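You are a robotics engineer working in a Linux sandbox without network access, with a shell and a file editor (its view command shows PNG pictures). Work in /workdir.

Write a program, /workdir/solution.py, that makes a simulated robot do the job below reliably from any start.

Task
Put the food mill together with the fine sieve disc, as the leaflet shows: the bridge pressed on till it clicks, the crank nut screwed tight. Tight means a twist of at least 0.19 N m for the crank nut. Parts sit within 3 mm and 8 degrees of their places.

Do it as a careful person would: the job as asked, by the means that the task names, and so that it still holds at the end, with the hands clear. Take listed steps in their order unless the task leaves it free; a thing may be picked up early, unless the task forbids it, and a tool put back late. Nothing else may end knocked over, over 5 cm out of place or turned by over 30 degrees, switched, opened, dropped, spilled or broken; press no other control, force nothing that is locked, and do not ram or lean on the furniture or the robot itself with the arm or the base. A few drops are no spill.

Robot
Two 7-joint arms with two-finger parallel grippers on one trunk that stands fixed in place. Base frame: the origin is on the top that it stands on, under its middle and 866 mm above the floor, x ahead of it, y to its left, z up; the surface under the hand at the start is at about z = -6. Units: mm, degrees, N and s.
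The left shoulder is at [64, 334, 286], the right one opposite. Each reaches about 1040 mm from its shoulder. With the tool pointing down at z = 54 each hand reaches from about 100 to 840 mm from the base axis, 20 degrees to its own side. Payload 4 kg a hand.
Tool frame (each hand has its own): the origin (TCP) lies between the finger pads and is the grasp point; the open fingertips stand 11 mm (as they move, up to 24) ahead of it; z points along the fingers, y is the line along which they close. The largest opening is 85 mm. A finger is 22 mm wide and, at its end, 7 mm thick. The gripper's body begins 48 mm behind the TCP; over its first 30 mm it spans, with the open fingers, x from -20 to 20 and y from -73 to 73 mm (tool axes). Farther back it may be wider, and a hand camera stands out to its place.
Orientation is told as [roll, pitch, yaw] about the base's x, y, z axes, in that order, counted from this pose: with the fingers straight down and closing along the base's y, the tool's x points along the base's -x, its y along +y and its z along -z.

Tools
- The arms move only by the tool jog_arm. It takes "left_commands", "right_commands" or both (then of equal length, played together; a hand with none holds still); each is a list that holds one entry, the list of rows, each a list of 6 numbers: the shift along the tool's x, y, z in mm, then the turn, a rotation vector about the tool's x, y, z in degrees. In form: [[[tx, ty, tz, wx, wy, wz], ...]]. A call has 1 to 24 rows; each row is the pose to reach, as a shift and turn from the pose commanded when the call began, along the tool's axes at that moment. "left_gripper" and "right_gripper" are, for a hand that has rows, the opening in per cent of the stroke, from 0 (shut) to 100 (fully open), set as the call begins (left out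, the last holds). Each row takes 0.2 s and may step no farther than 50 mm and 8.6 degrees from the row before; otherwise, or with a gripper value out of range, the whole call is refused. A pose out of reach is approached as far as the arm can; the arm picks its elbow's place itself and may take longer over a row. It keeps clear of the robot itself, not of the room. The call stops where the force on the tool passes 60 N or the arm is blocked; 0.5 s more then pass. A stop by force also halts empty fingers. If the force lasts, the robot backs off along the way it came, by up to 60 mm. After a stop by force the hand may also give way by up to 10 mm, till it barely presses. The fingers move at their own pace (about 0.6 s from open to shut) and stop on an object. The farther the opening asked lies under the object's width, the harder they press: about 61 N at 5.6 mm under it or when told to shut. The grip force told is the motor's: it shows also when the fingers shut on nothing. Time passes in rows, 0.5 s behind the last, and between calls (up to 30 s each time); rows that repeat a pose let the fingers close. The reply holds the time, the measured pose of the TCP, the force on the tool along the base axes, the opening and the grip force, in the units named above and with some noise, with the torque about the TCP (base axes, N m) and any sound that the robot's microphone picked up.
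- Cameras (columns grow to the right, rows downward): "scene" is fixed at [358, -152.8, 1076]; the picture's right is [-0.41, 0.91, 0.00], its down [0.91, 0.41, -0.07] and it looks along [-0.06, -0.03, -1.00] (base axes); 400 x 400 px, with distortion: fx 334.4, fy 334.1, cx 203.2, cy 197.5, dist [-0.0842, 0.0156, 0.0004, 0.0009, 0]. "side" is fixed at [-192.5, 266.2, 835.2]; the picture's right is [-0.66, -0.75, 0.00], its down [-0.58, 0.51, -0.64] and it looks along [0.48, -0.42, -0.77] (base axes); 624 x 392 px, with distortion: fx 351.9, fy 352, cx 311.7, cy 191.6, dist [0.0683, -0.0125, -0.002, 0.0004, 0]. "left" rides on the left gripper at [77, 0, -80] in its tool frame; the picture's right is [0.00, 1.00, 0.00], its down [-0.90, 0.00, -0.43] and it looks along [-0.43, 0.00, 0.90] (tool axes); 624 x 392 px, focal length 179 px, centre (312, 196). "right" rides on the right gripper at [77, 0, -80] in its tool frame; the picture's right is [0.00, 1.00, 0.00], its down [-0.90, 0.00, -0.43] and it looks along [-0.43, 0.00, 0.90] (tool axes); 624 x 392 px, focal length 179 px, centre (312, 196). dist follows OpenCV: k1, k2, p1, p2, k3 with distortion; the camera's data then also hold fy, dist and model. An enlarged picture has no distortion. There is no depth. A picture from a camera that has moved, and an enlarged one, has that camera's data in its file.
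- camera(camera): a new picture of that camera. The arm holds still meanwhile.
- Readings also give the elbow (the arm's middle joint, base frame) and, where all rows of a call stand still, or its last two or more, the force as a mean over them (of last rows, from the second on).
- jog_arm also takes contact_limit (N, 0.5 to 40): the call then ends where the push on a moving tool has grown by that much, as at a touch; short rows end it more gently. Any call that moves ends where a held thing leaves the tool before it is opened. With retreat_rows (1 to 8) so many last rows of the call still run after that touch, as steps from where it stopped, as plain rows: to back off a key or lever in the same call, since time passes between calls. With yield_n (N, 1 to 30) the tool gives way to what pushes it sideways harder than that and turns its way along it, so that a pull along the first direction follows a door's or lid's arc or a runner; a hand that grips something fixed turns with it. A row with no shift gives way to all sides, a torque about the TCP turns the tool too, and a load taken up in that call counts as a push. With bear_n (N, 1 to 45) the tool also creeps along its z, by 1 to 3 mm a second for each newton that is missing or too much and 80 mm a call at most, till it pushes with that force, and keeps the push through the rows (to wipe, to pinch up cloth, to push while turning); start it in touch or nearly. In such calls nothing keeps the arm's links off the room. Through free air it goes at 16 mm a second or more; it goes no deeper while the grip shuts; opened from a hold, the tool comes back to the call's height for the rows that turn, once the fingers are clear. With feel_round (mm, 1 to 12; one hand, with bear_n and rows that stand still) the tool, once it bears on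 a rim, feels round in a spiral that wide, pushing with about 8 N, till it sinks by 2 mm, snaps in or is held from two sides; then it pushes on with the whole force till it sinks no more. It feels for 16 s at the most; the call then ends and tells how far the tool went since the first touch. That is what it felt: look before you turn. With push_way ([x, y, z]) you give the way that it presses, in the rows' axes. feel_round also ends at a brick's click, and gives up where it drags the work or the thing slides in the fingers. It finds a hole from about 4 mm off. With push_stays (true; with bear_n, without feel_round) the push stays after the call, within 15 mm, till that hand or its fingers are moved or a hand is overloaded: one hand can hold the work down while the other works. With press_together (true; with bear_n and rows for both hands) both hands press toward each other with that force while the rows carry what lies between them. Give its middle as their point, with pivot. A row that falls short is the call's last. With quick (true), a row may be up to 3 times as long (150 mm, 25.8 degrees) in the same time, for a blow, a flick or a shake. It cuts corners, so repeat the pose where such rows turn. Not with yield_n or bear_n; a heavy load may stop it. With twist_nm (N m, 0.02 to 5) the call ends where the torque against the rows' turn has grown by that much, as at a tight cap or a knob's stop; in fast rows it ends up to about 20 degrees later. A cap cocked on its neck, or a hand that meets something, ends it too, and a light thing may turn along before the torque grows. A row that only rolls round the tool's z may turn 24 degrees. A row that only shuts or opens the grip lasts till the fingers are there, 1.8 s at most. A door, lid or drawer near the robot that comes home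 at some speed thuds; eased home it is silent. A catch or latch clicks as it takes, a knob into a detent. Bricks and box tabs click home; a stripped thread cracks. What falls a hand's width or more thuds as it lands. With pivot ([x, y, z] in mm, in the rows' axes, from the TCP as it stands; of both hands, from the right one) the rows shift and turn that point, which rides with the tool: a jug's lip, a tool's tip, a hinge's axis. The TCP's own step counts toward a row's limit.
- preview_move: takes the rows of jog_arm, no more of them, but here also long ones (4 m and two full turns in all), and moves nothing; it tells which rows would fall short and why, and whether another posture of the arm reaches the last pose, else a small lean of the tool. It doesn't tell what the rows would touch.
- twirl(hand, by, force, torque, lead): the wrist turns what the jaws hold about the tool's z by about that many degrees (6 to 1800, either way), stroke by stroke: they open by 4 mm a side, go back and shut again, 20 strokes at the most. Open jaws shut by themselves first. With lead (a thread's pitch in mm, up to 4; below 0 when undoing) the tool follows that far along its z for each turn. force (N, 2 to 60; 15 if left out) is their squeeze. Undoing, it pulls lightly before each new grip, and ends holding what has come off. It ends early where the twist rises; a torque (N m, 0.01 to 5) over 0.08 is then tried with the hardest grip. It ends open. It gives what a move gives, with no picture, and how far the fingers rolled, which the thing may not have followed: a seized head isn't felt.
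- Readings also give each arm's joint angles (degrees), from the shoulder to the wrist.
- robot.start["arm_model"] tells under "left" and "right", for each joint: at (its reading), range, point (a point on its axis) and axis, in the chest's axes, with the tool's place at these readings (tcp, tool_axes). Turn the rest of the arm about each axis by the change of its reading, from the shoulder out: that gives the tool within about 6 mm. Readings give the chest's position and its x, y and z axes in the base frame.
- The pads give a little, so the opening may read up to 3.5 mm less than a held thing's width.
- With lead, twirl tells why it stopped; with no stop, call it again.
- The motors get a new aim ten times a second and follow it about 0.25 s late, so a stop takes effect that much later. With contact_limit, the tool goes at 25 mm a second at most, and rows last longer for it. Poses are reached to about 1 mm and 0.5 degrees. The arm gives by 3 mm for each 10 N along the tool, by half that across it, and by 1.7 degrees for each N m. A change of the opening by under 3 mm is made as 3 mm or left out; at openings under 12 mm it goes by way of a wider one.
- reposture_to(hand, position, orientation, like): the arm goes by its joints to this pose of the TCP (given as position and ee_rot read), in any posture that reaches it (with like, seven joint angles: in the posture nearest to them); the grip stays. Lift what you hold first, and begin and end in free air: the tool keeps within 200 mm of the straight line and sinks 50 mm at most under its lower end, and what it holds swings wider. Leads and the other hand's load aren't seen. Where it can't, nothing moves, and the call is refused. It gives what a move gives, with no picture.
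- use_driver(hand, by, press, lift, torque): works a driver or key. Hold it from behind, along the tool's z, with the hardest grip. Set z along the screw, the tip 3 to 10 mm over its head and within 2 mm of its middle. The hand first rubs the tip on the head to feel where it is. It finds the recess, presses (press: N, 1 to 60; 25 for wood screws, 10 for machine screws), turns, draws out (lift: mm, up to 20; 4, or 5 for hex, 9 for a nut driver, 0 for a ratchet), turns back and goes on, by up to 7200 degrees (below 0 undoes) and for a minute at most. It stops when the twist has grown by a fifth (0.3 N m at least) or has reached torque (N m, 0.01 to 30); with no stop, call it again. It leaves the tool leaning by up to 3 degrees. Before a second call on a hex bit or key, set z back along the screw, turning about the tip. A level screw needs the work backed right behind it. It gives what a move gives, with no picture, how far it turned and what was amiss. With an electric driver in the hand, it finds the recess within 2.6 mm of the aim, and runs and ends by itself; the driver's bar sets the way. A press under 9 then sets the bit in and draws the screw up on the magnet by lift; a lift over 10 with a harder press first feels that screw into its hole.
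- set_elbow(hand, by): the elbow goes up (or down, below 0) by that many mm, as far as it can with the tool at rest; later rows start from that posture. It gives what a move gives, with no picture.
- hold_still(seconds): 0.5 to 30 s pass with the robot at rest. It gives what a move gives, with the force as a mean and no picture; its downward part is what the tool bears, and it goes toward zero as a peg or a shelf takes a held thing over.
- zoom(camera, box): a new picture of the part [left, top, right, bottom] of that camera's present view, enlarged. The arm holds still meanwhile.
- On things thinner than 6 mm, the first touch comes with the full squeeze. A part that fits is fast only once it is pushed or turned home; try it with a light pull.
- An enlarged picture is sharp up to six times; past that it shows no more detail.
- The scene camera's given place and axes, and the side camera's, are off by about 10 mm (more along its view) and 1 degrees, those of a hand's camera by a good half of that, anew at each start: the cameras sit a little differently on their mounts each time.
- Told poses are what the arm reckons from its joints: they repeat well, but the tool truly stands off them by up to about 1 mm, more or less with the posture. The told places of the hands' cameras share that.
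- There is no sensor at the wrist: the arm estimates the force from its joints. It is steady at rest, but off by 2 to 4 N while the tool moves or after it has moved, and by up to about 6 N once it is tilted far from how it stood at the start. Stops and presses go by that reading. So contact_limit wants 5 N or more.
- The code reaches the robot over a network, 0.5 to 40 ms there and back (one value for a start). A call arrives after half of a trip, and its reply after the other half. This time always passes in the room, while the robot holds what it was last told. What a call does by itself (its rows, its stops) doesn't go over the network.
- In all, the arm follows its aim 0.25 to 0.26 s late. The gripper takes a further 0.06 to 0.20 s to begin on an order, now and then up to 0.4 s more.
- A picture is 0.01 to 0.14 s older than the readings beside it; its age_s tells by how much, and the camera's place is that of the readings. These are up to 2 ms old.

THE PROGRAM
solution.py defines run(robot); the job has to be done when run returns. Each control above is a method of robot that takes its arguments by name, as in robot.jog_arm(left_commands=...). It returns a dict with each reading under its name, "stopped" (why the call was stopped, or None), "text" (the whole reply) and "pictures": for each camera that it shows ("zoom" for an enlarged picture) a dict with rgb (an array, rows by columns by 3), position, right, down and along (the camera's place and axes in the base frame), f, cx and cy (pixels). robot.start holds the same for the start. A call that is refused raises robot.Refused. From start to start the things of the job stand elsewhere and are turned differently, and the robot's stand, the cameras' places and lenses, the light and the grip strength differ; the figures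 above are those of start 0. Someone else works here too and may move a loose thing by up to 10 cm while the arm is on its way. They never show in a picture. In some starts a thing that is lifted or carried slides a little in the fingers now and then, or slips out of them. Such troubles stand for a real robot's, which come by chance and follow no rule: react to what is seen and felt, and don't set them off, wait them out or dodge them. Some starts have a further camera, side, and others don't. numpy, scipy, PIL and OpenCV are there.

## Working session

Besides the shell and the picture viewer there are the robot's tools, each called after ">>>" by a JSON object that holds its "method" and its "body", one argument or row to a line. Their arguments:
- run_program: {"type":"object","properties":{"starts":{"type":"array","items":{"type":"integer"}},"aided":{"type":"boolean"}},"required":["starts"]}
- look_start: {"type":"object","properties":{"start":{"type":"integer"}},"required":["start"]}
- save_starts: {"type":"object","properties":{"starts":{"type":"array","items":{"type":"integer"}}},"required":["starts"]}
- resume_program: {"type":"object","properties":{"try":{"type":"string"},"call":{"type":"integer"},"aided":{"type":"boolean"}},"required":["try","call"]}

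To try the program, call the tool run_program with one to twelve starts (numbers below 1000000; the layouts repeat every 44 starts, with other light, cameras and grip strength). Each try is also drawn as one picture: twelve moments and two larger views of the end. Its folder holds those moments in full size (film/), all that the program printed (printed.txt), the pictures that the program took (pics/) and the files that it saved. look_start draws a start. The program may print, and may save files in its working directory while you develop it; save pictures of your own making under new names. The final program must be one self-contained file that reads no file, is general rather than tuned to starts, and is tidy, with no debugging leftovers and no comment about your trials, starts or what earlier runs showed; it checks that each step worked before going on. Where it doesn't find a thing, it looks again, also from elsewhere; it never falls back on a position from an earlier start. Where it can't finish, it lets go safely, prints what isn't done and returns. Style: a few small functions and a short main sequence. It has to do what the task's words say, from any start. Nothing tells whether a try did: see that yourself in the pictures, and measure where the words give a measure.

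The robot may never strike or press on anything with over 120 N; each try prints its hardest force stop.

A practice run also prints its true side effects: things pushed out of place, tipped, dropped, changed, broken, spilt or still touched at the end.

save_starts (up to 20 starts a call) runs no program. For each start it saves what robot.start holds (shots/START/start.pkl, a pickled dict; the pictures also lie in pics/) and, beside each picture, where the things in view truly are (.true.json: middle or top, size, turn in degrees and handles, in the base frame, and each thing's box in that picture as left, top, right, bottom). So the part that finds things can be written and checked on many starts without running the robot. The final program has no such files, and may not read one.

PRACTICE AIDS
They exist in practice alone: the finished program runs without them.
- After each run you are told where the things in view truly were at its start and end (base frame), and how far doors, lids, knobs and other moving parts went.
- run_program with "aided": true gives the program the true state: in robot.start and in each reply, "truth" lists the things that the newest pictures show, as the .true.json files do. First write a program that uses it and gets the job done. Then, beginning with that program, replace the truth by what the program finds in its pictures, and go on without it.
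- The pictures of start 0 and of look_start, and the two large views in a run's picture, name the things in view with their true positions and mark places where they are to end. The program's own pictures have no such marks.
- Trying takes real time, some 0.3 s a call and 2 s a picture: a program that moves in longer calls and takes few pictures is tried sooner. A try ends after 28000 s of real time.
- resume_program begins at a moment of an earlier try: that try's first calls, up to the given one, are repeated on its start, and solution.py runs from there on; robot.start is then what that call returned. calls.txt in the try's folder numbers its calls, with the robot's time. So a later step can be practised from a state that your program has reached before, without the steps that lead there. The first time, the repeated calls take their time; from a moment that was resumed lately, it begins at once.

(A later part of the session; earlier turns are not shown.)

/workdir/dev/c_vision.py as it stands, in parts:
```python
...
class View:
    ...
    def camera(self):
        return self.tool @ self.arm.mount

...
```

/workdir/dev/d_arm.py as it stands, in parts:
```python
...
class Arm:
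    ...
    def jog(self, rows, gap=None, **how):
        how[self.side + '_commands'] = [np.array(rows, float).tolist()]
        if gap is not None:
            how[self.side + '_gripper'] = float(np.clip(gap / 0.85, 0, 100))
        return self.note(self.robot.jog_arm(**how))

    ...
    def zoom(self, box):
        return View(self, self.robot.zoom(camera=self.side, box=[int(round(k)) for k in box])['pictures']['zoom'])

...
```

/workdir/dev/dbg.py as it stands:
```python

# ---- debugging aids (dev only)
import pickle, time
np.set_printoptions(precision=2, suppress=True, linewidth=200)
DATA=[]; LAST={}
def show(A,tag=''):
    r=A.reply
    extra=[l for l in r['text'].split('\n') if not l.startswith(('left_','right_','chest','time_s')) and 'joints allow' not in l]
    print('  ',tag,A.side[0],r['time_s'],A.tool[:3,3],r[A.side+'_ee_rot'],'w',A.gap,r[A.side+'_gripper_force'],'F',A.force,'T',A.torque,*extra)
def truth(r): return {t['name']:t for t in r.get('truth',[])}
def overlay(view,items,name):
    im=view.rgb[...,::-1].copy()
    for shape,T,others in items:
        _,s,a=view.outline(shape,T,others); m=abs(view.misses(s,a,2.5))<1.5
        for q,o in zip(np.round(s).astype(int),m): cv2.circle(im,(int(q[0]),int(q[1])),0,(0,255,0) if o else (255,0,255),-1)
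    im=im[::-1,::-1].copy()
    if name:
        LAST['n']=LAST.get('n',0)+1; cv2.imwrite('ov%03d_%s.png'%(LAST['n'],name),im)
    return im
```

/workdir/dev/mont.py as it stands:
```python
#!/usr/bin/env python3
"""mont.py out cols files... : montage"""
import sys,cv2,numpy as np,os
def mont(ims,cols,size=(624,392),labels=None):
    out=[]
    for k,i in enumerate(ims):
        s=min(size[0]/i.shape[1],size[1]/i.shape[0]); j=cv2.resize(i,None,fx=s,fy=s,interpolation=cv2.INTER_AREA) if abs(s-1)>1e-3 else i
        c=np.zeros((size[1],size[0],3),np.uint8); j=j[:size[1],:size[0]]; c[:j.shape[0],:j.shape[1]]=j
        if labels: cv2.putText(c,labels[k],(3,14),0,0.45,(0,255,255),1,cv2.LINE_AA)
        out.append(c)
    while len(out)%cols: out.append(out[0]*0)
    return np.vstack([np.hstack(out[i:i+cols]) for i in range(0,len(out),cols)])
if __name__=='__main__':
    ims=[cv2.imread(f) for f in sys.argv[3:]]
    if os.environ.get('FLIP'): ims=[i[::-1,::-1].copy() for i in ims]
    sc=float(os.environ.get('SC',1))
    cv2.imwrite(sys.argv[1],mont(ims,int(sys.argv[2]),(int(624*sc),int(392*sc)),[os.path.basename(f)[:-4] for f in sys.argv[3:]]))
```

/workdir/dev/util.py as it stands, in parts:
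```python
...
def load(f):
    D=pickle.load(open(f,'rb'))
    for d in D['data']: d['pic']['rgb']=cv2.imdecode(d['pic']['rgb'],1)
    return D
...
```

```bash
cd /workdir && cut -c1-230 runs/009_start23/printed.txt; ls runs/009_start23
```

```text
right 0.5947701102562712 [-0.11  0.01 -0.52 -0.14 -0.51 -0.05  0.47 -2.91  0.95  0.16  0.05 -0.26 -2.3 ] 195.07796595736812 [424.35 140.36  82.1 ] -98.79808236729298 0.8603001693749445
left 0.7379388683737543 [-0.07  0.02 -0.36 -0.03 -0.32  0.04 -0.68  0.21  0.82  0.16  0.13  0.01 -0.2 ] 194.68649618587034 [423.53 140.48  84.21] -98.62524457843487 0.8568798956310898
disc 0.6360851041825271 [317.83 421.76   2.68] [-0.18 -0.19 57.3 ] -10.242355286390575
   at l 90.0 [317.4 421.6  32. ] [-0.2, -0.1, 109.4] w 36.3 0.2 F [-1.1  0.  -0.9] T [-0.15 -0.19 -0.14]
   shut l 92.7 [317.3 421.6  32. ] [-0.2, -0.1, 109.4] w 20.3 41.7 F [-1.5 -0.1 -0.2] T [-0.23 -0.23 -0.13]
   lift l 94.8 [317.8 421.7  62.5] [-0.2, -0.1, 109.4] w 20.3 41.9 F [-0.9 -0.8 -1.4] T [-0.12 -0.2  -0.19]
   inhand 0.74 [-0.35  0.5  -1.04 -0.08  0.17 -1.53]
   over l 101.0 [423.6 140.9  78.2] [0.1, 0.3, 52.9] w 20.3 41.6 F [-0.4  0.1 -0.7] T [-0.17 -0.26 -0.09]
   inhand 0.73 [-0.29  0.43 -0.99 -0.12  0.16 -2.12]
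   pan 0.82 [ 0.15  0.71 -0.08  0.05  0.02 -0.13]
   aim 7 [-0.11 -0.24  0.12] [0.1  0.09 0.01]
   down l 113.5 [423.  140.1  46.4] [-0.1, 0.2, 53.5] w 20.3 41.9 F [-1.2 -0.7  0. ] T [-0.11 -0.24 -0.03] stopped in row 18 (left hand): the force on the tool changed by as much as was asked; the commanded pose now lies on the ro
   off [-0.15  0.1  -0.1   0.08  0.05  0.01]
   inhand 0.41 [-0.52  1.52 -0.8  -2.56 -0.75 -4.81]
   off [-0.42  1.17  0.09 -2.34 -0.9  -2.69]
   open l 115.1 [423.  140.2  46.3] [-0.1, 0.2, 53.5] w 31.2 0.1 F [-1.1 -0.6 -0.5] T [-0.13 -0.2  -0.03]
  after disc 0.71 [-0.88 -0.1   0.19  0.34  0.29 -1.61]
  after pan 0.63 [-0.29  0.07 -0.24  0.08  0.09 -0.14]
paddle 0.8981632224168126 [296.31 -56.25  13.82] [ 0.09 -0.01 57.3 ] -77.8762519027531
   at r 156.0 [297.  -56.3  67.7] [0.1, -0.4, -77.7] w 30.0 0.1 F [-0.7 -0.8  1.2] T [ 0.09 -0.13  0.07]
   shut r 158.8 [296.9 -56.3  67.6] [0.1, -0.4, -77.7] w 14.0 41.3 F [-1.  -0.9  1.4] T [ 0.06 -0.11  0.08]
   lift r 160.9 [297.  -56.2  97.6] [0.1, -0.4, -77.7] w 14.0 41.7 F [-1.3 -0.7 -0.5] T [ 0.13 -0.21 -0.04]
   inhand 0.82 [ 0.2  -0.11  0.49 -0.25  0.38 -0.32]
   over r 166.9 [423.4 140.4 112.5] [0.1, -0.5, -98.6] w 14.0 42.0 F [-0.3 -0.4 -1.1] T [-0.04 -0.06  0.04]
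   inhand 0.73 [ 0.19  0.02  0.45 -0.09  0.43 -0.2 ]
   pan 0.67 [ 0.78  0.49 -0.38 -0.03  0.02 -0.25]
   aim 7 [ 0.56  0.4  -0.26] [0.06 0.02 0.06]
   down r 178.8 [423.2 141.4  83.7] [0.1, -0.5, -98.5] w 14.0 41.7 F [-1.6 -0.9  4. ] T [ 0.04 -0.29  0.19]
   off [ 0.18  0.44 -1.96  0.16  0.08  0.06]
   inhand 0.82 [ 0.12 -0.02  0.64 -0.06  0.33 -0.24]
   off [ 0.11  0.39 -1.78  0.18 -0.03  0.02]
   open r 180.3 [423.3 141.1  82.8] [0.1, -0.5, -98.6] w 23.8 0.0 F [-1.5 -0.7  1.5] T [-0.01 -0.29  0.17]
  after paddle 0.87 [-0.59  0.34 -1.54  0.18  0.43  0.  ]
  after disc 0.88 [ 0.07  0.85 -2.2  -0.82 -0.01 -0.02]
  after pan 0.83 [ 0.11  0.77 -0.95  0.09  0.14 -0.76]
bridge 0.9466130884041332 [ 419.52 -133.55   10.04] [ 0.32 -0.23 57.3 ] -97.95607125421036
   at r 210.8 [ 419.9 -133.4   29.4] [-0.4, 0.4, -97.6] w 41.0 0.1 F [-1.  -1.2 -0.5] T [ 0.15 -0.26  0.01]
   shut r 213.7 [ 419.9 -133.5   29.4] [-0.4, 0.4, -97.6] w 24.6 41.5 F [-0.9 -1.2 -0.4] T [ 0.2  -0.26 -0.01]
   lift r 215.6 [ 419.7 -132.8   59.2] [-0.4, 0.4, -97.6] w 24.6 42.0 F [-0.3 -1.9 -1. ] T [ 0.21 -0.14 -0.01]
   inhand 0.94 [ 0.96 -0.03  0.11  0.33 -0.31 -0.23]
   over r 221.2 [424.4 141.  144.3] [-0.5, 0.5, -99.4] w 24.2 41.6 F [-0.4 -0.4  0. ] T [ 0.06 -0.06  0.11]
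   inhand 0.86 [ 1.13  0.04 -0.05 -0.42 -0.55 -0.15]
   pan 0.95 [ 0.33 -0.09 -0.37 -0.03 -0.03  0.7 ]
   aim 1 [-0.03  0.08 -0.19] [ 0.13 -0.05  0.07]
   down r 226.2 [424.3 141.4 116.1] [0.5, 0.6, -99.3] w 24.2 42.1 F [-2.  -0.9  0.5] T [ 0.1  -0.25  0.09]
   off [ 0.08 -0.02 13.86  0.13  0.05  0.07]
   aim 0 [0.07 0.08 0.13] [ 0.13 -0.05  0.07]
   down r 229.3 [424.2 141.4 102.3] [-0.2, 0.5, -99.3] w 24.2 42.2 F [-1.6 -1.5  5.6] T [-0.16 -0.01  0.17]
   off [ 0.13 -0.34  0.06 -0.57 -0.05  0.08]
   inhand 0.88 [ 1.22  0.09 -0.23  0.39 -0.54 -0.1 ]
   off [ 0.22 -0.3  -0.11  0.25 -0.04  0.12]
   press r 231.6 [424.1 141.1 101.5] [-0.2, 0.5, -99.3] w 24.2 41.2 F [-2.8 -3.4 10.2] T [-0.2   0.08  0.19] heard: snap
   off [ 0.44 -0.39 -0.74 -0.57 -0.05  0.08]
   press r 233.7 [424.1 141.2 101.4] [0.0, 0.6, -99.3] w 24.2 42.2 F [-6.6 -8.3 24.4] T [-0.3   0.05  0.14]
   off [ 0.31 -0.34 -0.84 -0.37  0.05  0.08]
   press r 235.8 [424.8 145.3  89.2] [0.3, 1.6, -99.3] w 24.2 42.2 F [-8.7 -6.8 32.3] T [-0.03 -0.19  0.02]
   off [ -4.19  -0.21 -13.05  -0.07   1.05   0.08]
   open r 238.0 [424.3 144.5  89.2] [0.3, 1.6, -99.3] w 33.9 0.0 F [-0.6  0.2  0.5] T [-0.13 -0.21  0.07]
  after bridge 0.94 [ 0.22 -0.47 -0.58  1.21  0.27  0.1 ]
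  after paddle 0.81 [ 0.33 -0.07 -0.16 -0.37  0.05  0.14]
  after disc 0.81 [ 0.06 -0.61 -1.85 -2.57  1.46  1.7 ]
  after pan 0.94 [ 0.25 -0.55 -0.23  0.03  0.11  0.44]
crank 0.7888093818326376 [ 330.72 -152.75    9.  ] [ 0.9  -0.33 57.29] -98.10598015369136
   at r 273.0 [ 331.1 -153.    33.9] [-0.7, 0.3, -98.1] w 39.4 0.1 F [-0.9 -0.9  1.2] T [ 0.02 -0.1   0.07]
   shut r 275.9 [ 332.  -152.4   35.8] [-0.9, 0.4, -98.1] w 22.6 41.6 F [ 0.8 -2.1  4.3] T [ 0.06 -0.2  -0.01]
   lift r 278.0 [ 331.1 -152.4   64.2] [-1.2, 0.4, -98.1] w 22.6 41.7 F [-1.5 -1.8 -0.7] T [ 0.25 -0.3  -0.15]
   inhand 0.74 [ 2.64 -0.15 -2.73 -0.73  0.28 -0.9 ]
   over r 285.2 [420.6 140.5 150.9] [0.8, -0.6, -8.3] w 22.6 41.7 F [-0.9 -0.5 -0.1] T [ 0.11 -0.2   0.1 ]
   inhand 0.75 [ 3.75  0.1  -4.21  0.87 -0.73 -0.52]
   pan 0.88 [ 0.28  0.07 -0.34 -0.01 -0.04  1.01]
   aim 7 [-0.33 -0.1  -0.06] [ 0.03  0.37 -0.1 ]
   down r 295.6 [420.6 140.8 133.9] [-0.6, 1.1, -8.2] w 22.2 42.1 F [ 1.5 -0.9  1.1] T [-0.02 -0.2   0.03]
   off [ 0.33 -0.51 13.18 -0.07  0.03 -0.09]
   aim 5 [-0.13  0.1   0.02] [-0.17 -0.33 -0.09]
   down r 302.0 [420.2 141.7 130.1] [-0.3, 0.9, -7.8] w 22.2 42.0 F [ 0.1 -1.2  1.3] T [ 0.08 -0.13 -0.02] stopped in row 6 (right hand): the force on the tool changed by as much as was asked; the commanded pose now lies on the ro
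   off [-0.08  0.47  9.39  0.23 -0.17  0.3 ]
   inhand 0.71 [ 4.29 -0.01 -4.85  0.63 -1.05 -0.45]
   off [ 0.45  0.36  8.74 -0.01 -0.48  0.37]
   open r 303.6 [419.9 140.8 130.3] [-0.3, 0.9, -7.8] w 32.8 0.0 F [-1.  -0.8  0.9] T [ 0.08 -0.2  -0.05]
  after crank 0.12 [ 1.6  -0.49 -3.56 -1.65 -0.3  -3.2 ]
  after bridge 0.76 [-0.13 -0.42 -0.31 -0.12  0.24 -0.12]
  after paddle 0.61 [ 0.39  1.84  0.4   2.03 -0.01 -1.59]
  after disc 0.77 [-0.48  0.95 -0.24  2.24 -2.88  1.65]
  after pan 0.84 [-0.29 -0.14 -0.18 -0.09  0.01  0.4 ]
nut 0.6251118475559239 [ 205.13 -147.58    0.85] [-0.66 -0.8  57.29] 25.07763035644411
   at r 351.0 [ 205.4 -146.7   28.1] [0.4, -1.0, 25.5] w 41.7 0.1 F [-1.   0.1  1.1] T [-0.11 -0.15  0.03]
   shut r 354.1 [ 205.4 -146.8   28.1] [0.4, -1.0, 25.5] w 26.1 42.2 F [-1.2  0.   1.1] T [-0.1  -0.17  0.03]
   lift r 356.1 [ 205.  -148.    57.4] [0.4, -1.0, 25.5] w 26.1 42.0 F [-1.  -0.2  0.3] T [-0.03 -0.17 -0.02]
   inhand 0.63 [-1.45 -0.02 -1.   -0.37  1.09 -1.02]
   over r 368.9 [422.5 141.7 153.7] [0.1, -0.7, -127.3] w 26.1 41.2 F [-1.7 -0.4  5. ] T [ 0.27 -0.17  0.09]
   inhand 0.65 [-1.42 -0.02 -0.99 -0.29  1.2   1.17]
   pan 0.88 [ 0.52 -0.21 -0.31 -0.01 -0.   -0.41]
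   aim 7 [0.13 0.65 1.03] [-0.15  0.04 -0.24]
   down r 379.3 [422.1 139.4 140.5] [0.0, -1.1, -130.1] w 25.7 41.6 F [-1.  -0.5  2.9] T [ 0.07 -0.24  0.16] stopped in row 4 (right hand): the force on the tool changed by as much as was asked; the commanded pose now lies on the 
   off [ 0.33  0.16 10.69 -0.14  0.07 -0.24]
   inhand 0.16 [-1.38 -1.04 -1.27 -1.83 -3.27  4.58]
   off [ 0.35 -0.86 10.41 -1.76 -4.39  3.14]
calls.txt
film
film.png
ov001_disc.png
ov002_disc.png
ov003_pan.png
ov004_disc.png
ov005_after.png
ov006_after.png
ov007_paddle.png
ov008_paddle.png
ov009_pan.png
ov010_paddle.png
ov011_after.png
ov012_after.png
ov013_bridge.png
ov014_bridge.png
ov015_pan.png
ov016_bridge.png
ov017_after.png
ov018_after.png
ov019_crank.png
ov020_crank.png
ov021_pan.png
ov022_crank.png
ov023_after.png
ov024_after.png
ov025_nut.png
ov026_nut.png
ov027_pan.png
ov028_nut.png
pics
printed.txt
solution.py
```

View /workdir/runs/009_start23/film.png

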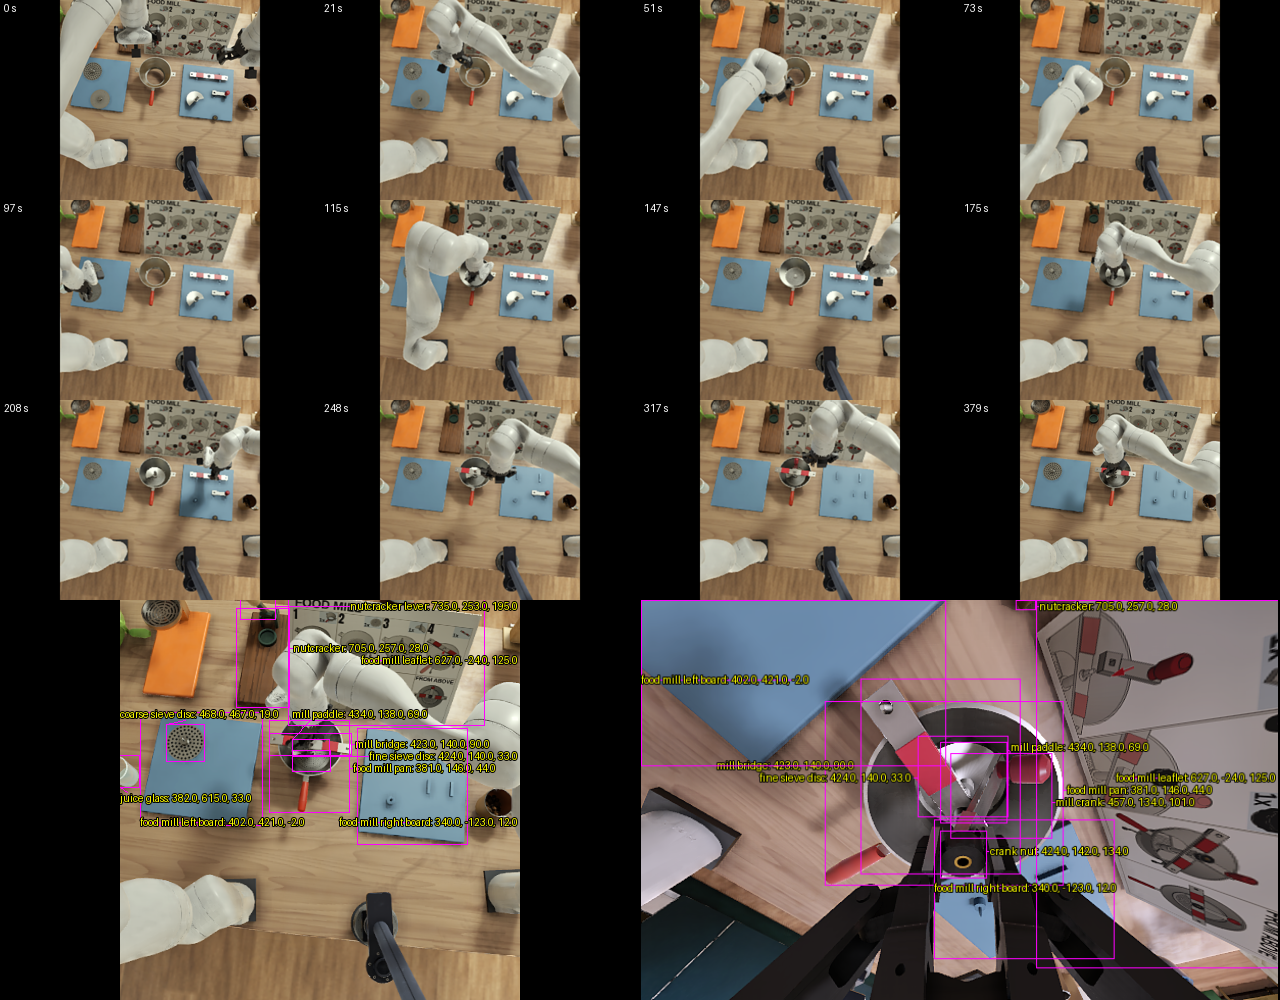

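```bash
cd /workdir/runs/009_start23 && python3 ../../dev/mont.py ../../tmp/a.png 3 ov001* ov003* ov004* ov007* ov010* ov016* ov019* ov020* ov022* ov023* ov025* ov028*
```

```text
(no output)
```

View /workdir/tmp/a.png

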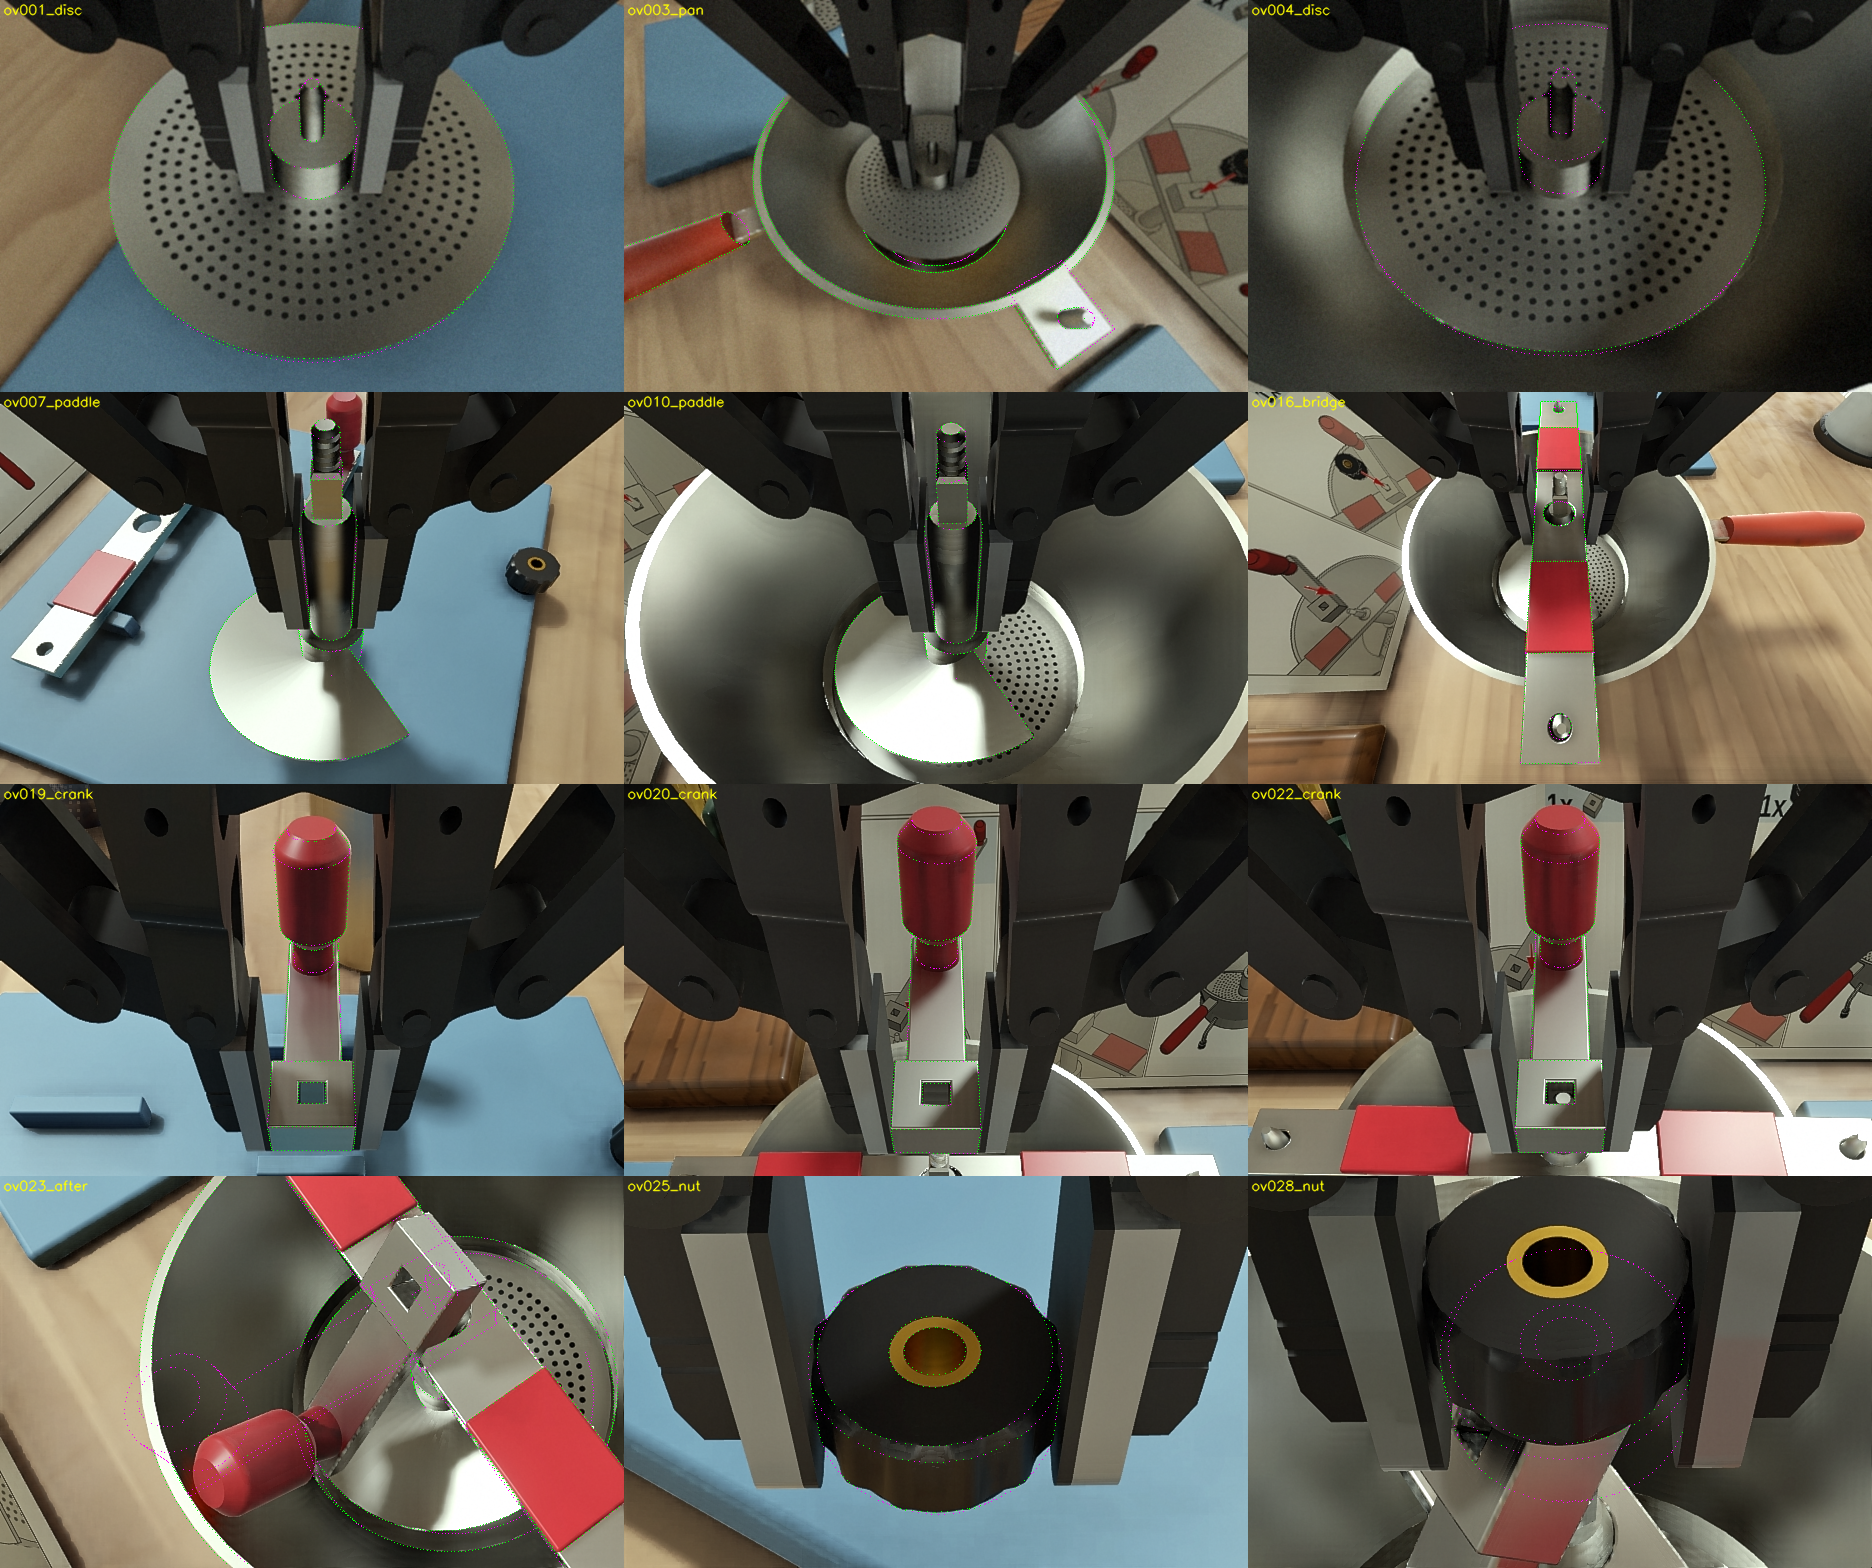

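```bash
cd /workdir/runs/009_start23 && grep -n -E " (29[0-9]|30[0-5])\.[0-9]" calls.txt | cut -c1-220; head -5 calls.txt | cut -c1-200
```

```text
177:177 290.6 s jog_arm
178:178 291.6 s jog_arm
179:179 292.5 s jog_arm
180:180 293.4 s jog_arm
181:181 295.6 s jog_arm
182:182 296.5 s jog_arm
183:183 297.4 s jog_arm
184:184 298.3 s jog_arm
185:185 299.2 s jog_arm
186:186 300.2 s jog_arm
187:187 302.0 s jog_arm
188:188 302.0 s zoom
189:189 303.6 s jog_arm
190:190 305.7 s jog_arm
1 4.7 s reposture_to
2 5.6 s jog_arm
3 9.9 s reposture_to
4 10.8 s jog_arm
5 12.6 s jog_arm
```

```bash
cd /workdir && cat > dev/mk.sh <<'E'
#!/bin/bash
# experiment build: mk.sh file
cd /workdir; cat dev/a_base.py dev/b_shapes.py dev/c_vision.py dev/d_arm.py dev/dbg.py "$@" > solution.py
E
chmod +x dev/mk.sh
cat >> dev/dbg.py <<'E'
def resumed(robot):
    st=robot.hold_still(seconds=0.5); st['pictures']={}
    for k in ('left','right'): st['pictures'].update(robot.camera(camera=k)['pictures'])
    class Rb:
        start=st
        def __getattr__(self,n): return getattr(robot,n)
    rb=Rb(); return Arm(rb,'left'),Arm(rb,'right')
def snapshot(A,name,box=(200,130,424,270)):
    v=A.zoom(box); overlay(v,[],name)
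E
cat > tmp/exp2.py <<'E'
def run(robot):
    L,R=resumed(robot);A=R
    show(A,'start')
    A.jog(np.zeros((4,6)),bear_n=8,feel_round=3);show(A,'feel');snapshot(A,'feel')
    print(A.reply['text'])
E
dev/mk.sh tmp/exp2.py
```

```text
(no output)
```

>>> {"method": "resume_program", "body": {
  "try": "009_start23",
  "call": 187,
  "aided": true
}}

```text
start 23: the program ran to its end; ended at 308 s after 5 calls; force stops 0; side effects: fm crank is still touched; picture: runs/010_start23/film.png
truly, at the start (base frame, mm): food mill pan middle [382.0, 147.0, 44.0], turned -99.0 degrees; fine sieve disc middle [318.0, 422.0, 19.0], turned -10.0 degrees; mill paddle middle [307.0, -54.0, 52.0], turned -78.0 degrees; mill crank middle [327.0, -183.0, 33.0], turned -98.0 degrees; mill bridge middle [420.0, -134.0, 18.0], turned -98.0 degrees; crank nut middle [205.0, -149.0, 10.0], turned 24.0 degrees; nutcracker lever middle [735.0, 253.0, 195.0], turned to -0.0 degrees (shut 0.0, open 62.0); food mill right board middle [340.0, -123.0, 12.0], turned -98.0 degrees; hazelnut cup middle [264.0, -321.0, 30.0], turned -128.0 degrees; food mill leaflet middle [627.0, -24.0, 125.0], turned -98.0 degrees
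truly, at the end (base frame, mm): food mill pan middle [381.0, 147.0, 44.0], turned -99.0 degrees; fine sieve disc middle [424.0, 140.0, 33.0], turned -66.0 degrees; mill paddle middle [435.0, 139.0, 68.0], turned -98.0 degrees; mill crank middle [453.0, 137.0, 116.0], turned -8.0 degrees; mill bridge middle [423.0, 140.0, 90.0], turned -99.0 degrees; crank nut middle [205.0, -149.0, 10.0], turned 24.0 degrees; food mill leaflet middle [627.0, -24.0, 125.0], turned -98.0 degrees; food mill right board middle [340.0, -123.0, 12.0], turned -98.0 degrees; food mill left board middle [402.0, 421.0, -2.0], turned -99.0 degrees; juice glass middle [382.0, 615.0, 33.0], turned 82.0 degrees; nutcracker middle [705.0, 257.0, 28.0], turned -98.0 degrees; nutcracker lever middle [735.0, 253.0, 195.0], turned to -0.0 degrees (shut 0.0, open 62.0); coarse sieve disc middle [468.0, 467.0, 19.0], turned -99.0 degrees; raclette pan middle [326.0, 826.0, 3.0], turned -8.0 degrees
truly, parts that move: nutcracker lever turns from 0 (shut) to 62 (open) degrees: -0 at the start, -0 to -0 on the way, -0 at the end; oat flaker crank turns from 0 (shut) to 360 (open) degrees: 0 at the start, 0 to 0 on the way, 0 at the end
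   start r 303.0 [420.2 141.7 130. ] [-0.3, 0.9, -7.8] w 22.2 41.6 F [-0.5 -0.9  1. ] T [ 0.06 -0.15 -0.03]
   feel r 308.4 [422.1 141.6 119. ] [-0.9, 0.7, -7.9] w 22.2 41.5 F [-1.5 -1.3  0.4] T [ 0.1  -0.11 -0.1 ] the right tool went since the first touch: [1.2, -0.4, -10.8] stopped in row 4 (right hand): it sank and bears again, or is held from two sides; the commanded pose is now the measured one
time_s: 308.4
left_position: [300.7, 540.0, 330.0]
left_ee_rot: [0.0, -0.1, 150.1]
left_contact_force: [-0.8, -0.6, 0.6]
left_mean force: [-0.79, -0.51, 0.56]
left_ft_torque: [-0.06, -0.12, -0.16]
left_grip_width: 31.2
left_gripper_force: 0.1
left_joint angles: [-32.0, 1.5, 9.7, 100.8, -0.2, 77.8, 71.6]
left_elbow: [67.0, 341.0, 706.0]
right_position: [422.1, 141.6, 119.0]
right_ee_rot: [-0.9, 0.7, -7.9]
right_contact_force: [-1.5, -1.3, 0.4]
right_mean force: [-0.6, -2.75, 6.67]
right_ft_torque: [0.1, -0.11, -0.1]
right_grip_width: 22.2
right_gripper_force: 41.5
right_joint angles: [51.6, 48.8, -1.4, 66.5, 0.9, 65.8, 119.2]
right_elbow: [261.0, -85.1, 562.9]
right joints allow a turn about the tool's z of: [330.0, -80.0]
the right tool went since the first touch: [1.2, -0.4, -10.8]
chest position: [-0.1, -0.1, 285.9]
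chest axes: [[1.0, 0.0, 0.0], [0.0, 1.0, 0.0], [0.0, 0.0, 1.0]]
stopped in row 4 (right hand): it sank and bears again, or is held from two sides; the commanded pose is now the measured one
```

```bash
cd /workdir && python3 - <<'E'
import json,glob
for s in list(range(44)):
    d={}
    for f in glob.glob(f'shots/{s}/pics/*.true.json'):
        j=json.load(open(f))
        for t in (j if isinstance(j,list) else j.get('things',j.get('truth'))): d[t['name']]=t
    print(s,*[(n[:9],d[n]['size']) for n in ('food mill pan','fine sieve disc','mill paddle','mill bridge','mill crank','crank nut') if n in d])
    if s==23: print(d['mill crank'],d['mill bridge'],d['food mill right board'])
E
```

```text
0 ('food mill', [200.0, 247.0, 108.0]) ('fine siev', [102.0, 102.0, 31.0]) ('mill padd', [94.0, 70.0, 94.0]) ('mill brid', [200.0, 25.0, 8.0]) ('mill cran', [85.0, 23.0, 43.0]) ('crank nut', [27.0, 27.0, 13.0])
1 ('food mill', [197.0, 243.0, 106.0]) ('fine siev', [101.0, 101.0, 30.0]) ('mill padd', [93.0, 69.0, 92.0]) ('mill brid', [197.0, 25.0, 8.0]) ('mill cran', [83.0, 23.0, 43.0]) ('crank nut', [27.0, 27.0, 13.0])
2 ('food mill', [205.0, 253.0, 110.0]) ('fine siev', [105.0, 105.0, 32.0]) ('mill padd', [96.0, 71.0, 96.0]) ('mill brid', [205.0, 26.0, 8.0]) ('mill cran', [87.0, 24.0, 44.0]) ('crank nut', [28.0, 28.0, 14.0])
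3 ('food mill', [196.0, 242.0, 106.0]) ('fine siev', [100.0, 100.0, 30.0]) ('mill padd', [92.0, 68.0, 92.0]) ('mill brid', [196.0, 25.0, 8.0]) ('mill cran', [83.0, 23.0, 42.0]) ('crank nut', [26.0, 26.0, 13.0])
4 ('food mill', [206.0, 253.0, 111.0]) ('fine siev', [105.0, 105.0, 32.0]) ('mill padd', [97.0, 72.0, 96.0]) ('mill brid', [206.0, 26.0, 8.0]) ('mill cran', [87.0, 24.0, 44.0]) ('crank nut', [28.0, 28.0, 14.0])
5 ('food mill', [198.0, 244.0, 107.0]) ('fine siev', [101.0, 101.0, 30.0]) ('mill padd', [93.0, 69.0, 93.0]) ('mill brid', [198.0, 25.0, 8.0]) ('mill cran', [84.0, 23.0, 43.0]) ('crank nut', [27.0, 27.0, 13.0])
6 ('food mill', [199.0, 246.0, 107.0]) ('fine siev', [102.0, 102.0, 31.0]) ('mill padd', [94.0, 70.0, 93.0]) ('mill brid', [199.0, 25.0, 8.0]) ('mill cran', [84.0, 23.0, 43.0]) ('crank nut', [27.0, 27.0, 13.0])
7 ('food mill', [197.0, 243.0, 106.0]) ('fine siev', [101.0, 101.0, 30.0]) ('mill padd', [93.0, 69.0, 92.0]) ('mill brid', [197.0, 25.0, 8.0]) ('mill cran', [83.0, 23.0, 43.0]) ('crank nut', [26.0, 26.0, 13.0])
8 ('food mill', [198.0, 244.0, 106.0]) ('fine siev', [101.0, 101.0, 30.0]) ('mill padd', [93.0, 69.0, 93.0]) ('mill brid', [198.0, 25.0, 8.0]) ('mill cran', [84.0, 23.0, 43.0]) ('crank nut', [27.0, 27.0, 13.0])
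9 ('food mill', [194.0, 239.0, 104.0]) ('fine siev', [99.0, 99.0, 30.0]) ('mill padd', [91.0, 68.0, 91.0]) ('mill brid', [194.0, 24.0, 8.0]) ('mill cran', [82.0, 22.0, 42.0]) ('crank nut', [26.0, 26.0, 13.0])
10 ('food mill', [205.0, 253.0, 110.0]) ('fine siev', [105.0, 105.0, 32.0]) ('mill padd', [96.0, 71.0, 96.0]) ('mill brid', [205.0, 26.0, 8.0]) ('mill cran', [87.0, 24.0, 44.0]) ('crank nut', [28.0, 28.0, 14.0])
11 ('food mill', [203.0, 250.0, 109.0]) ('fine siev', [104.0, 104.0, 31.0]) ('mill padd', [95.0, 71.0, 95.0]) ('mill brid', [203.0, 25.0, 8.0]) ('mill cran', [86.0, 23.0, 44.0]) ('crank nut', [27.0, 27.0, 14.0])
12 ('food mill', [194.0, 240.0, 105.0]) ('fine siev', [99.0, 99.0, 30.0]) ('mill padd', [92.0, 68.0, 91.0]) ('mill brid', [194.0, 24.0, 8.0]) ('mill cran', [82.0, 22.0, 42.0]) ('crank nut', [26.0, 26.0, 13.0])
13 ('food mill', [208.0, 256.0, 112.0]) ('fine siev', [106.0, 106.0, 32.0]) ('mill padd', [98.0, 72.0, 97.0]) ('mill brid', [208.0, 26.0, 8.0]) ('mill cran', [88.0, 24.0, 45.0]) ('crank nut', [28.0, 28.0, 14.0])
14 ('food mill', [199.0, 246.0, 107.0]) ('fine siev', [102.0, 102.0, 31.0]) ('mill padd', [94.0, 70.0, 94.0]) ('mill brid', [199.0, 25.0, 8.0]) ('mill cran', [84.0, 23.0, 43.0]) ('crank nut', [27.0, 27.0, 13.0])
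15 ('food mill', [196.0, 241.0, 105.0]) ('fine siev', [100.0, 100.0, 30.0]) ('mill padd', [92.0, 68.0, 92.0]) ('mill brid', [196.0, 24.0, 8.0]) ('mill cran', [83.0, 23.0, 42.0]) ('crank nut', [26.0, 26.0, 13.0])
16 ('food mill', [197.0, 243.0, 106.0]) ('fine siev', [101.0, 101.0, 30.0]) ('mill padd', [93.0, 69.0, 92.0]) ('mill brid', [197.0, 25.0, 8.0]) ('mill cran', [83.0, 23.0, 43.0]) ('crank nut', [27.0, 27.0, 13.0])
17 ('food mill', [198.0, 244.0, 106.0]) ('fine siev', [101.0, 101.0, 30.0]) ('mill padd', [93.0, 69.0, 93.0]) ('mill brid', [198.0, 25.0, 8.0]) ('mill cran', [84.0, 23.0, 43.0]) ('crank nut', [27.0, 27.0, 13.0])
18 ('food mill', [200.0, 247.0, 108.0]) ('fine siev', [102.0, 102.0, 31.0]) ('mill padd', [94.0, 70.0, 94.0]) ('mill brid', [200.0, 25.0, 8.0]) ('mill cran', [85.0, 23.0, 43.0]) ('crank nut', [27.0, 27.0, 13.0])
19 ('food mill', [193.0, 237.0, 104.0]) ('fine siev', [98.0, 98.0, 30.0]) ('mill padd', [91.0, 67.0, 90.0]) ('mill brid', [193.0, 24.0, 8.0]) ('mill cran', [81.0, 22.0, 42.0]) ('crank nut', [26.0, 26.0, 13.0])
20 ('food mill', [204.0, 251.0, 110.0]) ('fine siev', [104.0, 104.0, 31.0]) ('mill padd', [96.0, 71.0, 96.0]) ('mill brid', [204.0, 25.0, 8.0]) ('mill cran', [86.0, 24.0, 44.0]) ('crank nut', [27.0, 27.0, 14.0])
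21 ('food mill', [197.0, 243.0, 106.0]) ('fine siev', [101.0, 101.0, 30.0]) ('mill padd', [93.0, 69.0, 92.0]) ('mill brid', [197.0, 25.0, 8.0]) ('mill cran', [83.0, 23.0, 43.0]) ('crank nut', [26.0, 26.0, 13.0])
22 ('food mill', [203.0, 250.0, 109.0]) ('fine siev', [104.0, 104.0, 31.0]) ('mill padd', [96.0, 71.0, 95.0]) ('mill brid', [203.0, 25.0, 8.0]) ('mill cran', [86.0, 23.0, 44.0]) ('crank nut', [27.0, 27.0, 14.0])
23 ('food mill', [195.0, 240.0, 105.0]) ('fine siev', [100.0, 100.0, 30.0]) ('mill padd', [92.0, 68.0, 91.0]) ('mill brid', [195.0, 24.0, 8.0]) ('mill cran', [82.0, 22.0, 42.0]) ('crank nut', [26.0, 26.0, 13.0])
{'name': 'mill crank', 'centre': [327.0, -183.0, 33.0], 'size': [82.0, 22.0, 42.0], 'yaw': -98.0, 'tilt': 0, 'foot_top_z': [12.0, 54.0], 'box': [116, 97, 170, 114]} {'name': 'mill bridge', 'centre': [420.0, -134.0, 18.0], 'size': [195.0, 24.0, 8.0], 'yaw': -98.0, 'tilt': 0, 'foot_top_z': [14.0, 22.0], 'box': [140, 137, 224, 158]} {'name': 'food mill right board', 'centre': [340.0, -123.0, 12.0], 'size': [268.0, 275.0, 40.0], 'yaw': -98.0, 'tilt': 0, 'foot_top_z': [-8.0, 32.0], 'box': [102, 27, 242, 174]}
24 ('food mill', [199.0, 245.0, 107.0]) ('fine siev', [102.0, 102.0, 31.0]) ('mill padd', [93.0, 69.0, 93.0]) ('mill brid', [199.0, 25.0, 8.0]) ('mill cran', [84.0, 23.0, 43.0]) ('crank nut', [27.0, 27.0, 13.0])
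25 ('food mill', [205.0, 253.0, 111.0]) ('fine siev', [105.0, 105.0, 32.0]) ('mill padd', [97.0, 72.0, 96.0]) ('mill brid', [205.0, 26.0, 8.0]) ('mill cran', [87.0, 24.0, 44.0]) ('crank nut', [28.0, 28.0, 14.0])
26 ('food mill', [193.0, 238.0, 104.0]) ('fine siev', [99.0, 99.0, 30.0]) ('mill padd', [91.0, 67.0, 90.0]) ('mill brid', [193.0, 24.0, 8.0]) ('mill cran', [82.0, 22.0, 42.0]) ('crank nut', [26.0, 26.0, 13.0])
27 ('food mill', [205.0, 253.0, 110.0]) ('fine siev', [105.0, 105.0, 32.0]) ('mill padd', [96.0, 71.0, 96.0]) ('mill brid', [205.0, 26.0, 8.0]) ('mill cran', [87.0, 24.0, 44.0]) ('crank nut', [28.0, 28.0, 14.0])
28 ('food mill', [198.0, 245.0, 107.0]) ('fine siev', [102.0, 102.0, 31.0]) ('mill padd', [93.0, 69.0, 93.0]) ('mill brid', [198.0, 25.0, 8.0]) ('mill cran', [84.0, 23.0, 43.0]) ('crank nut', [27.0, 27.0, 13.0])
29 ('food mill', [198.0, 244.0, 107.0]) ('fine siev', [101.0, 101.0, 30.0]) ('mill padd', [93.0, 69.0, 93.0]) ('mill brid', [198.0, 25.0, 8.0]) ('mill cran', [84.0, 23.0, 43.0]) ('crank nut', [27.0, 27.0, 13.0])
30 ('food mill', [203.0, 250.0, 109.0]) ('fine siev', [104.0, 104.0, 31.0]) ('mill padd', [95.0, 71.0, 95.0]) ('mill brid', [203.0, 25.0, 8.0]) ('mill cran', [86.0, 23.0, 44.0]) ('crank nut', [27.0, 27.0, 14.0])
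31 ('food mill', [195.0, 240.0, 105.0]) ('fine siev', [100.0, 100.0, 30.0]) ('mill padd', [92.0, 68.0, 91.0]) ('mill brid', [195.0, 24.0, 8.0]) ('mill cran', [82.0, 22.0, 42.0]) ('crank nut', [26.0, 26.0, 13.0])
32 ('food mill', [205.0, 253.0, 110.0]) ('fine siev', [105.0, 105.0, 32.0]) ('mill padd', [96.0, 71.0, 96.0]) ('mill brid', [205.0, 26.0, 8.0]) ('mill cran', [87.0, 24.0, 44.0]) ('crank nut', [28.0, 28.0, 14.0])
33 ('food mill', [196.0, 242.0, 106.0]) ('fine siev', [100.0, 100.0, 30.0]) ('mill padd', [92.0, 68.0, 92.0]) ('mill brid', [196.0, 24.0, 8.0]) ('mill cran', [83.0, 23.0, 42.0]) ('crank nut', [26.0, 26.0, 13.0])
34 ('food mill', [199.0, 246.0, 107.0]) ('fine siev', [102.0, 102.0, 31.0]) ('mill padd', [94.0, 69.0, 93.0]) ('mill brid', [199.0, 25.0, 8.0]) ('mill cran', [84.0, 23.0, 43.0]) ('crank nut', [27.0, 27.0, 13.0])
35 ('food mill', [200.0, 247.0, 108.0]) ('fine siev', [102.0, 102.0, 31.0]) ('mill padd', [94.0, 70.0, 94.0]) ('mill brid', [200.0, 25.0, 8.0]) ('mill cran', [85.0, 23.0, 43.0]) ('crank nut', [27.0, 27.0, 13.0])
36 ('food mill', [202.0, 249.0, 109.0]) ('fine siev', [103.0, 103.0, 31.0]) ('mill padd', [95.0, 70.0, 95.0]) ('mill brid', [202.0, 25.0, 8.0]) ('mill cran', [85.0, 23.0, 44.0]) ('crank nut', [27.0, 27.0, 14.0])
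37 ('food mill', [205.0, 253.0, 110.0]) ('fine siev', [105.0, 105.0, 32.0]) ('mill padd', [96.0, 72.0, 96.0]) ('mill brid', [205.0, 26.0, 8.0]) ('mill cran', [87.0, 24.0, 44.0]) ('crank nut', [28.0, 28.0, 14.0])
38 ('food mill', [195.0, 241.0, 105.0]) ('fine siev', [100.0, 100.0, 30.0]) ('mill padd', [92.0, 68.0, 92.0]) ('mill brid', [195.0, 24.0, 8.0]) ('mill cran', [83.0, 23.0, 42.0]) ('crank nut', [26.0, 26.0, 13.0])
39 ('food mill', [199.0, 245.0, 107.0]) ('fine siev', [102.0, 102.0, 31.0]) ('mill padd', [94.0, 69.0, 93.0]) ('mill brid', [199.0, 25.0, 8.0]) ('mill cran', [84.0, 23.0, 43.0]) ('crank nut', [27.0, 27.0, 13.0])
40 ('food mill', [204.0, 252.0, 110.0]) ('fine siev', [104.0, 104.0, 31.0]) ('mill padd', [96.0, 71.0, 96.0]) ('mill brid', [204.0, 25.0, 8.0]) ('mill cran', [86.0, 24.0, 44.0]) ('crank nut', [27.0, 27.0, 14.0])
41 ('food mill', [203.0, 251.0, 109.0]) ('fine siev', [104.0, 104.0, 31.0]) ('mill padd', [96.0, 71.0, 95.0]) ('mill brid', [203.0, 25.0, 8.0]) ('mill cran', [86.0, 23.0, 44.0]) ('crank nut', [27.0, 27.0, 14.0])
42 ('food mill', [203.0, 250.0, 109.0]) ('fine siev', [104.0, 104.0, 31.0]) ('mill padd', [95.0, 71.0, 95.0]) ('mill brid', [203.0, 25.0, 8.0]) ('mill cran', [86.0, 23.0, 44.0]) ('crank nut', [27.0, 27.0, 14.0])
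43 ('food mill', [206.0, 254.0, 111.0]) ('fine siev', [105.0, 105.0, 32.0]) ('mill padd', [97.0, 72.0, 97.0]) ('mill brid', [206.0, 26.0, 8.0]) ('mill cran', [87.0, 24.0, 45.0]) ('crank nut', [28.0, 28.0, 14.0])
```

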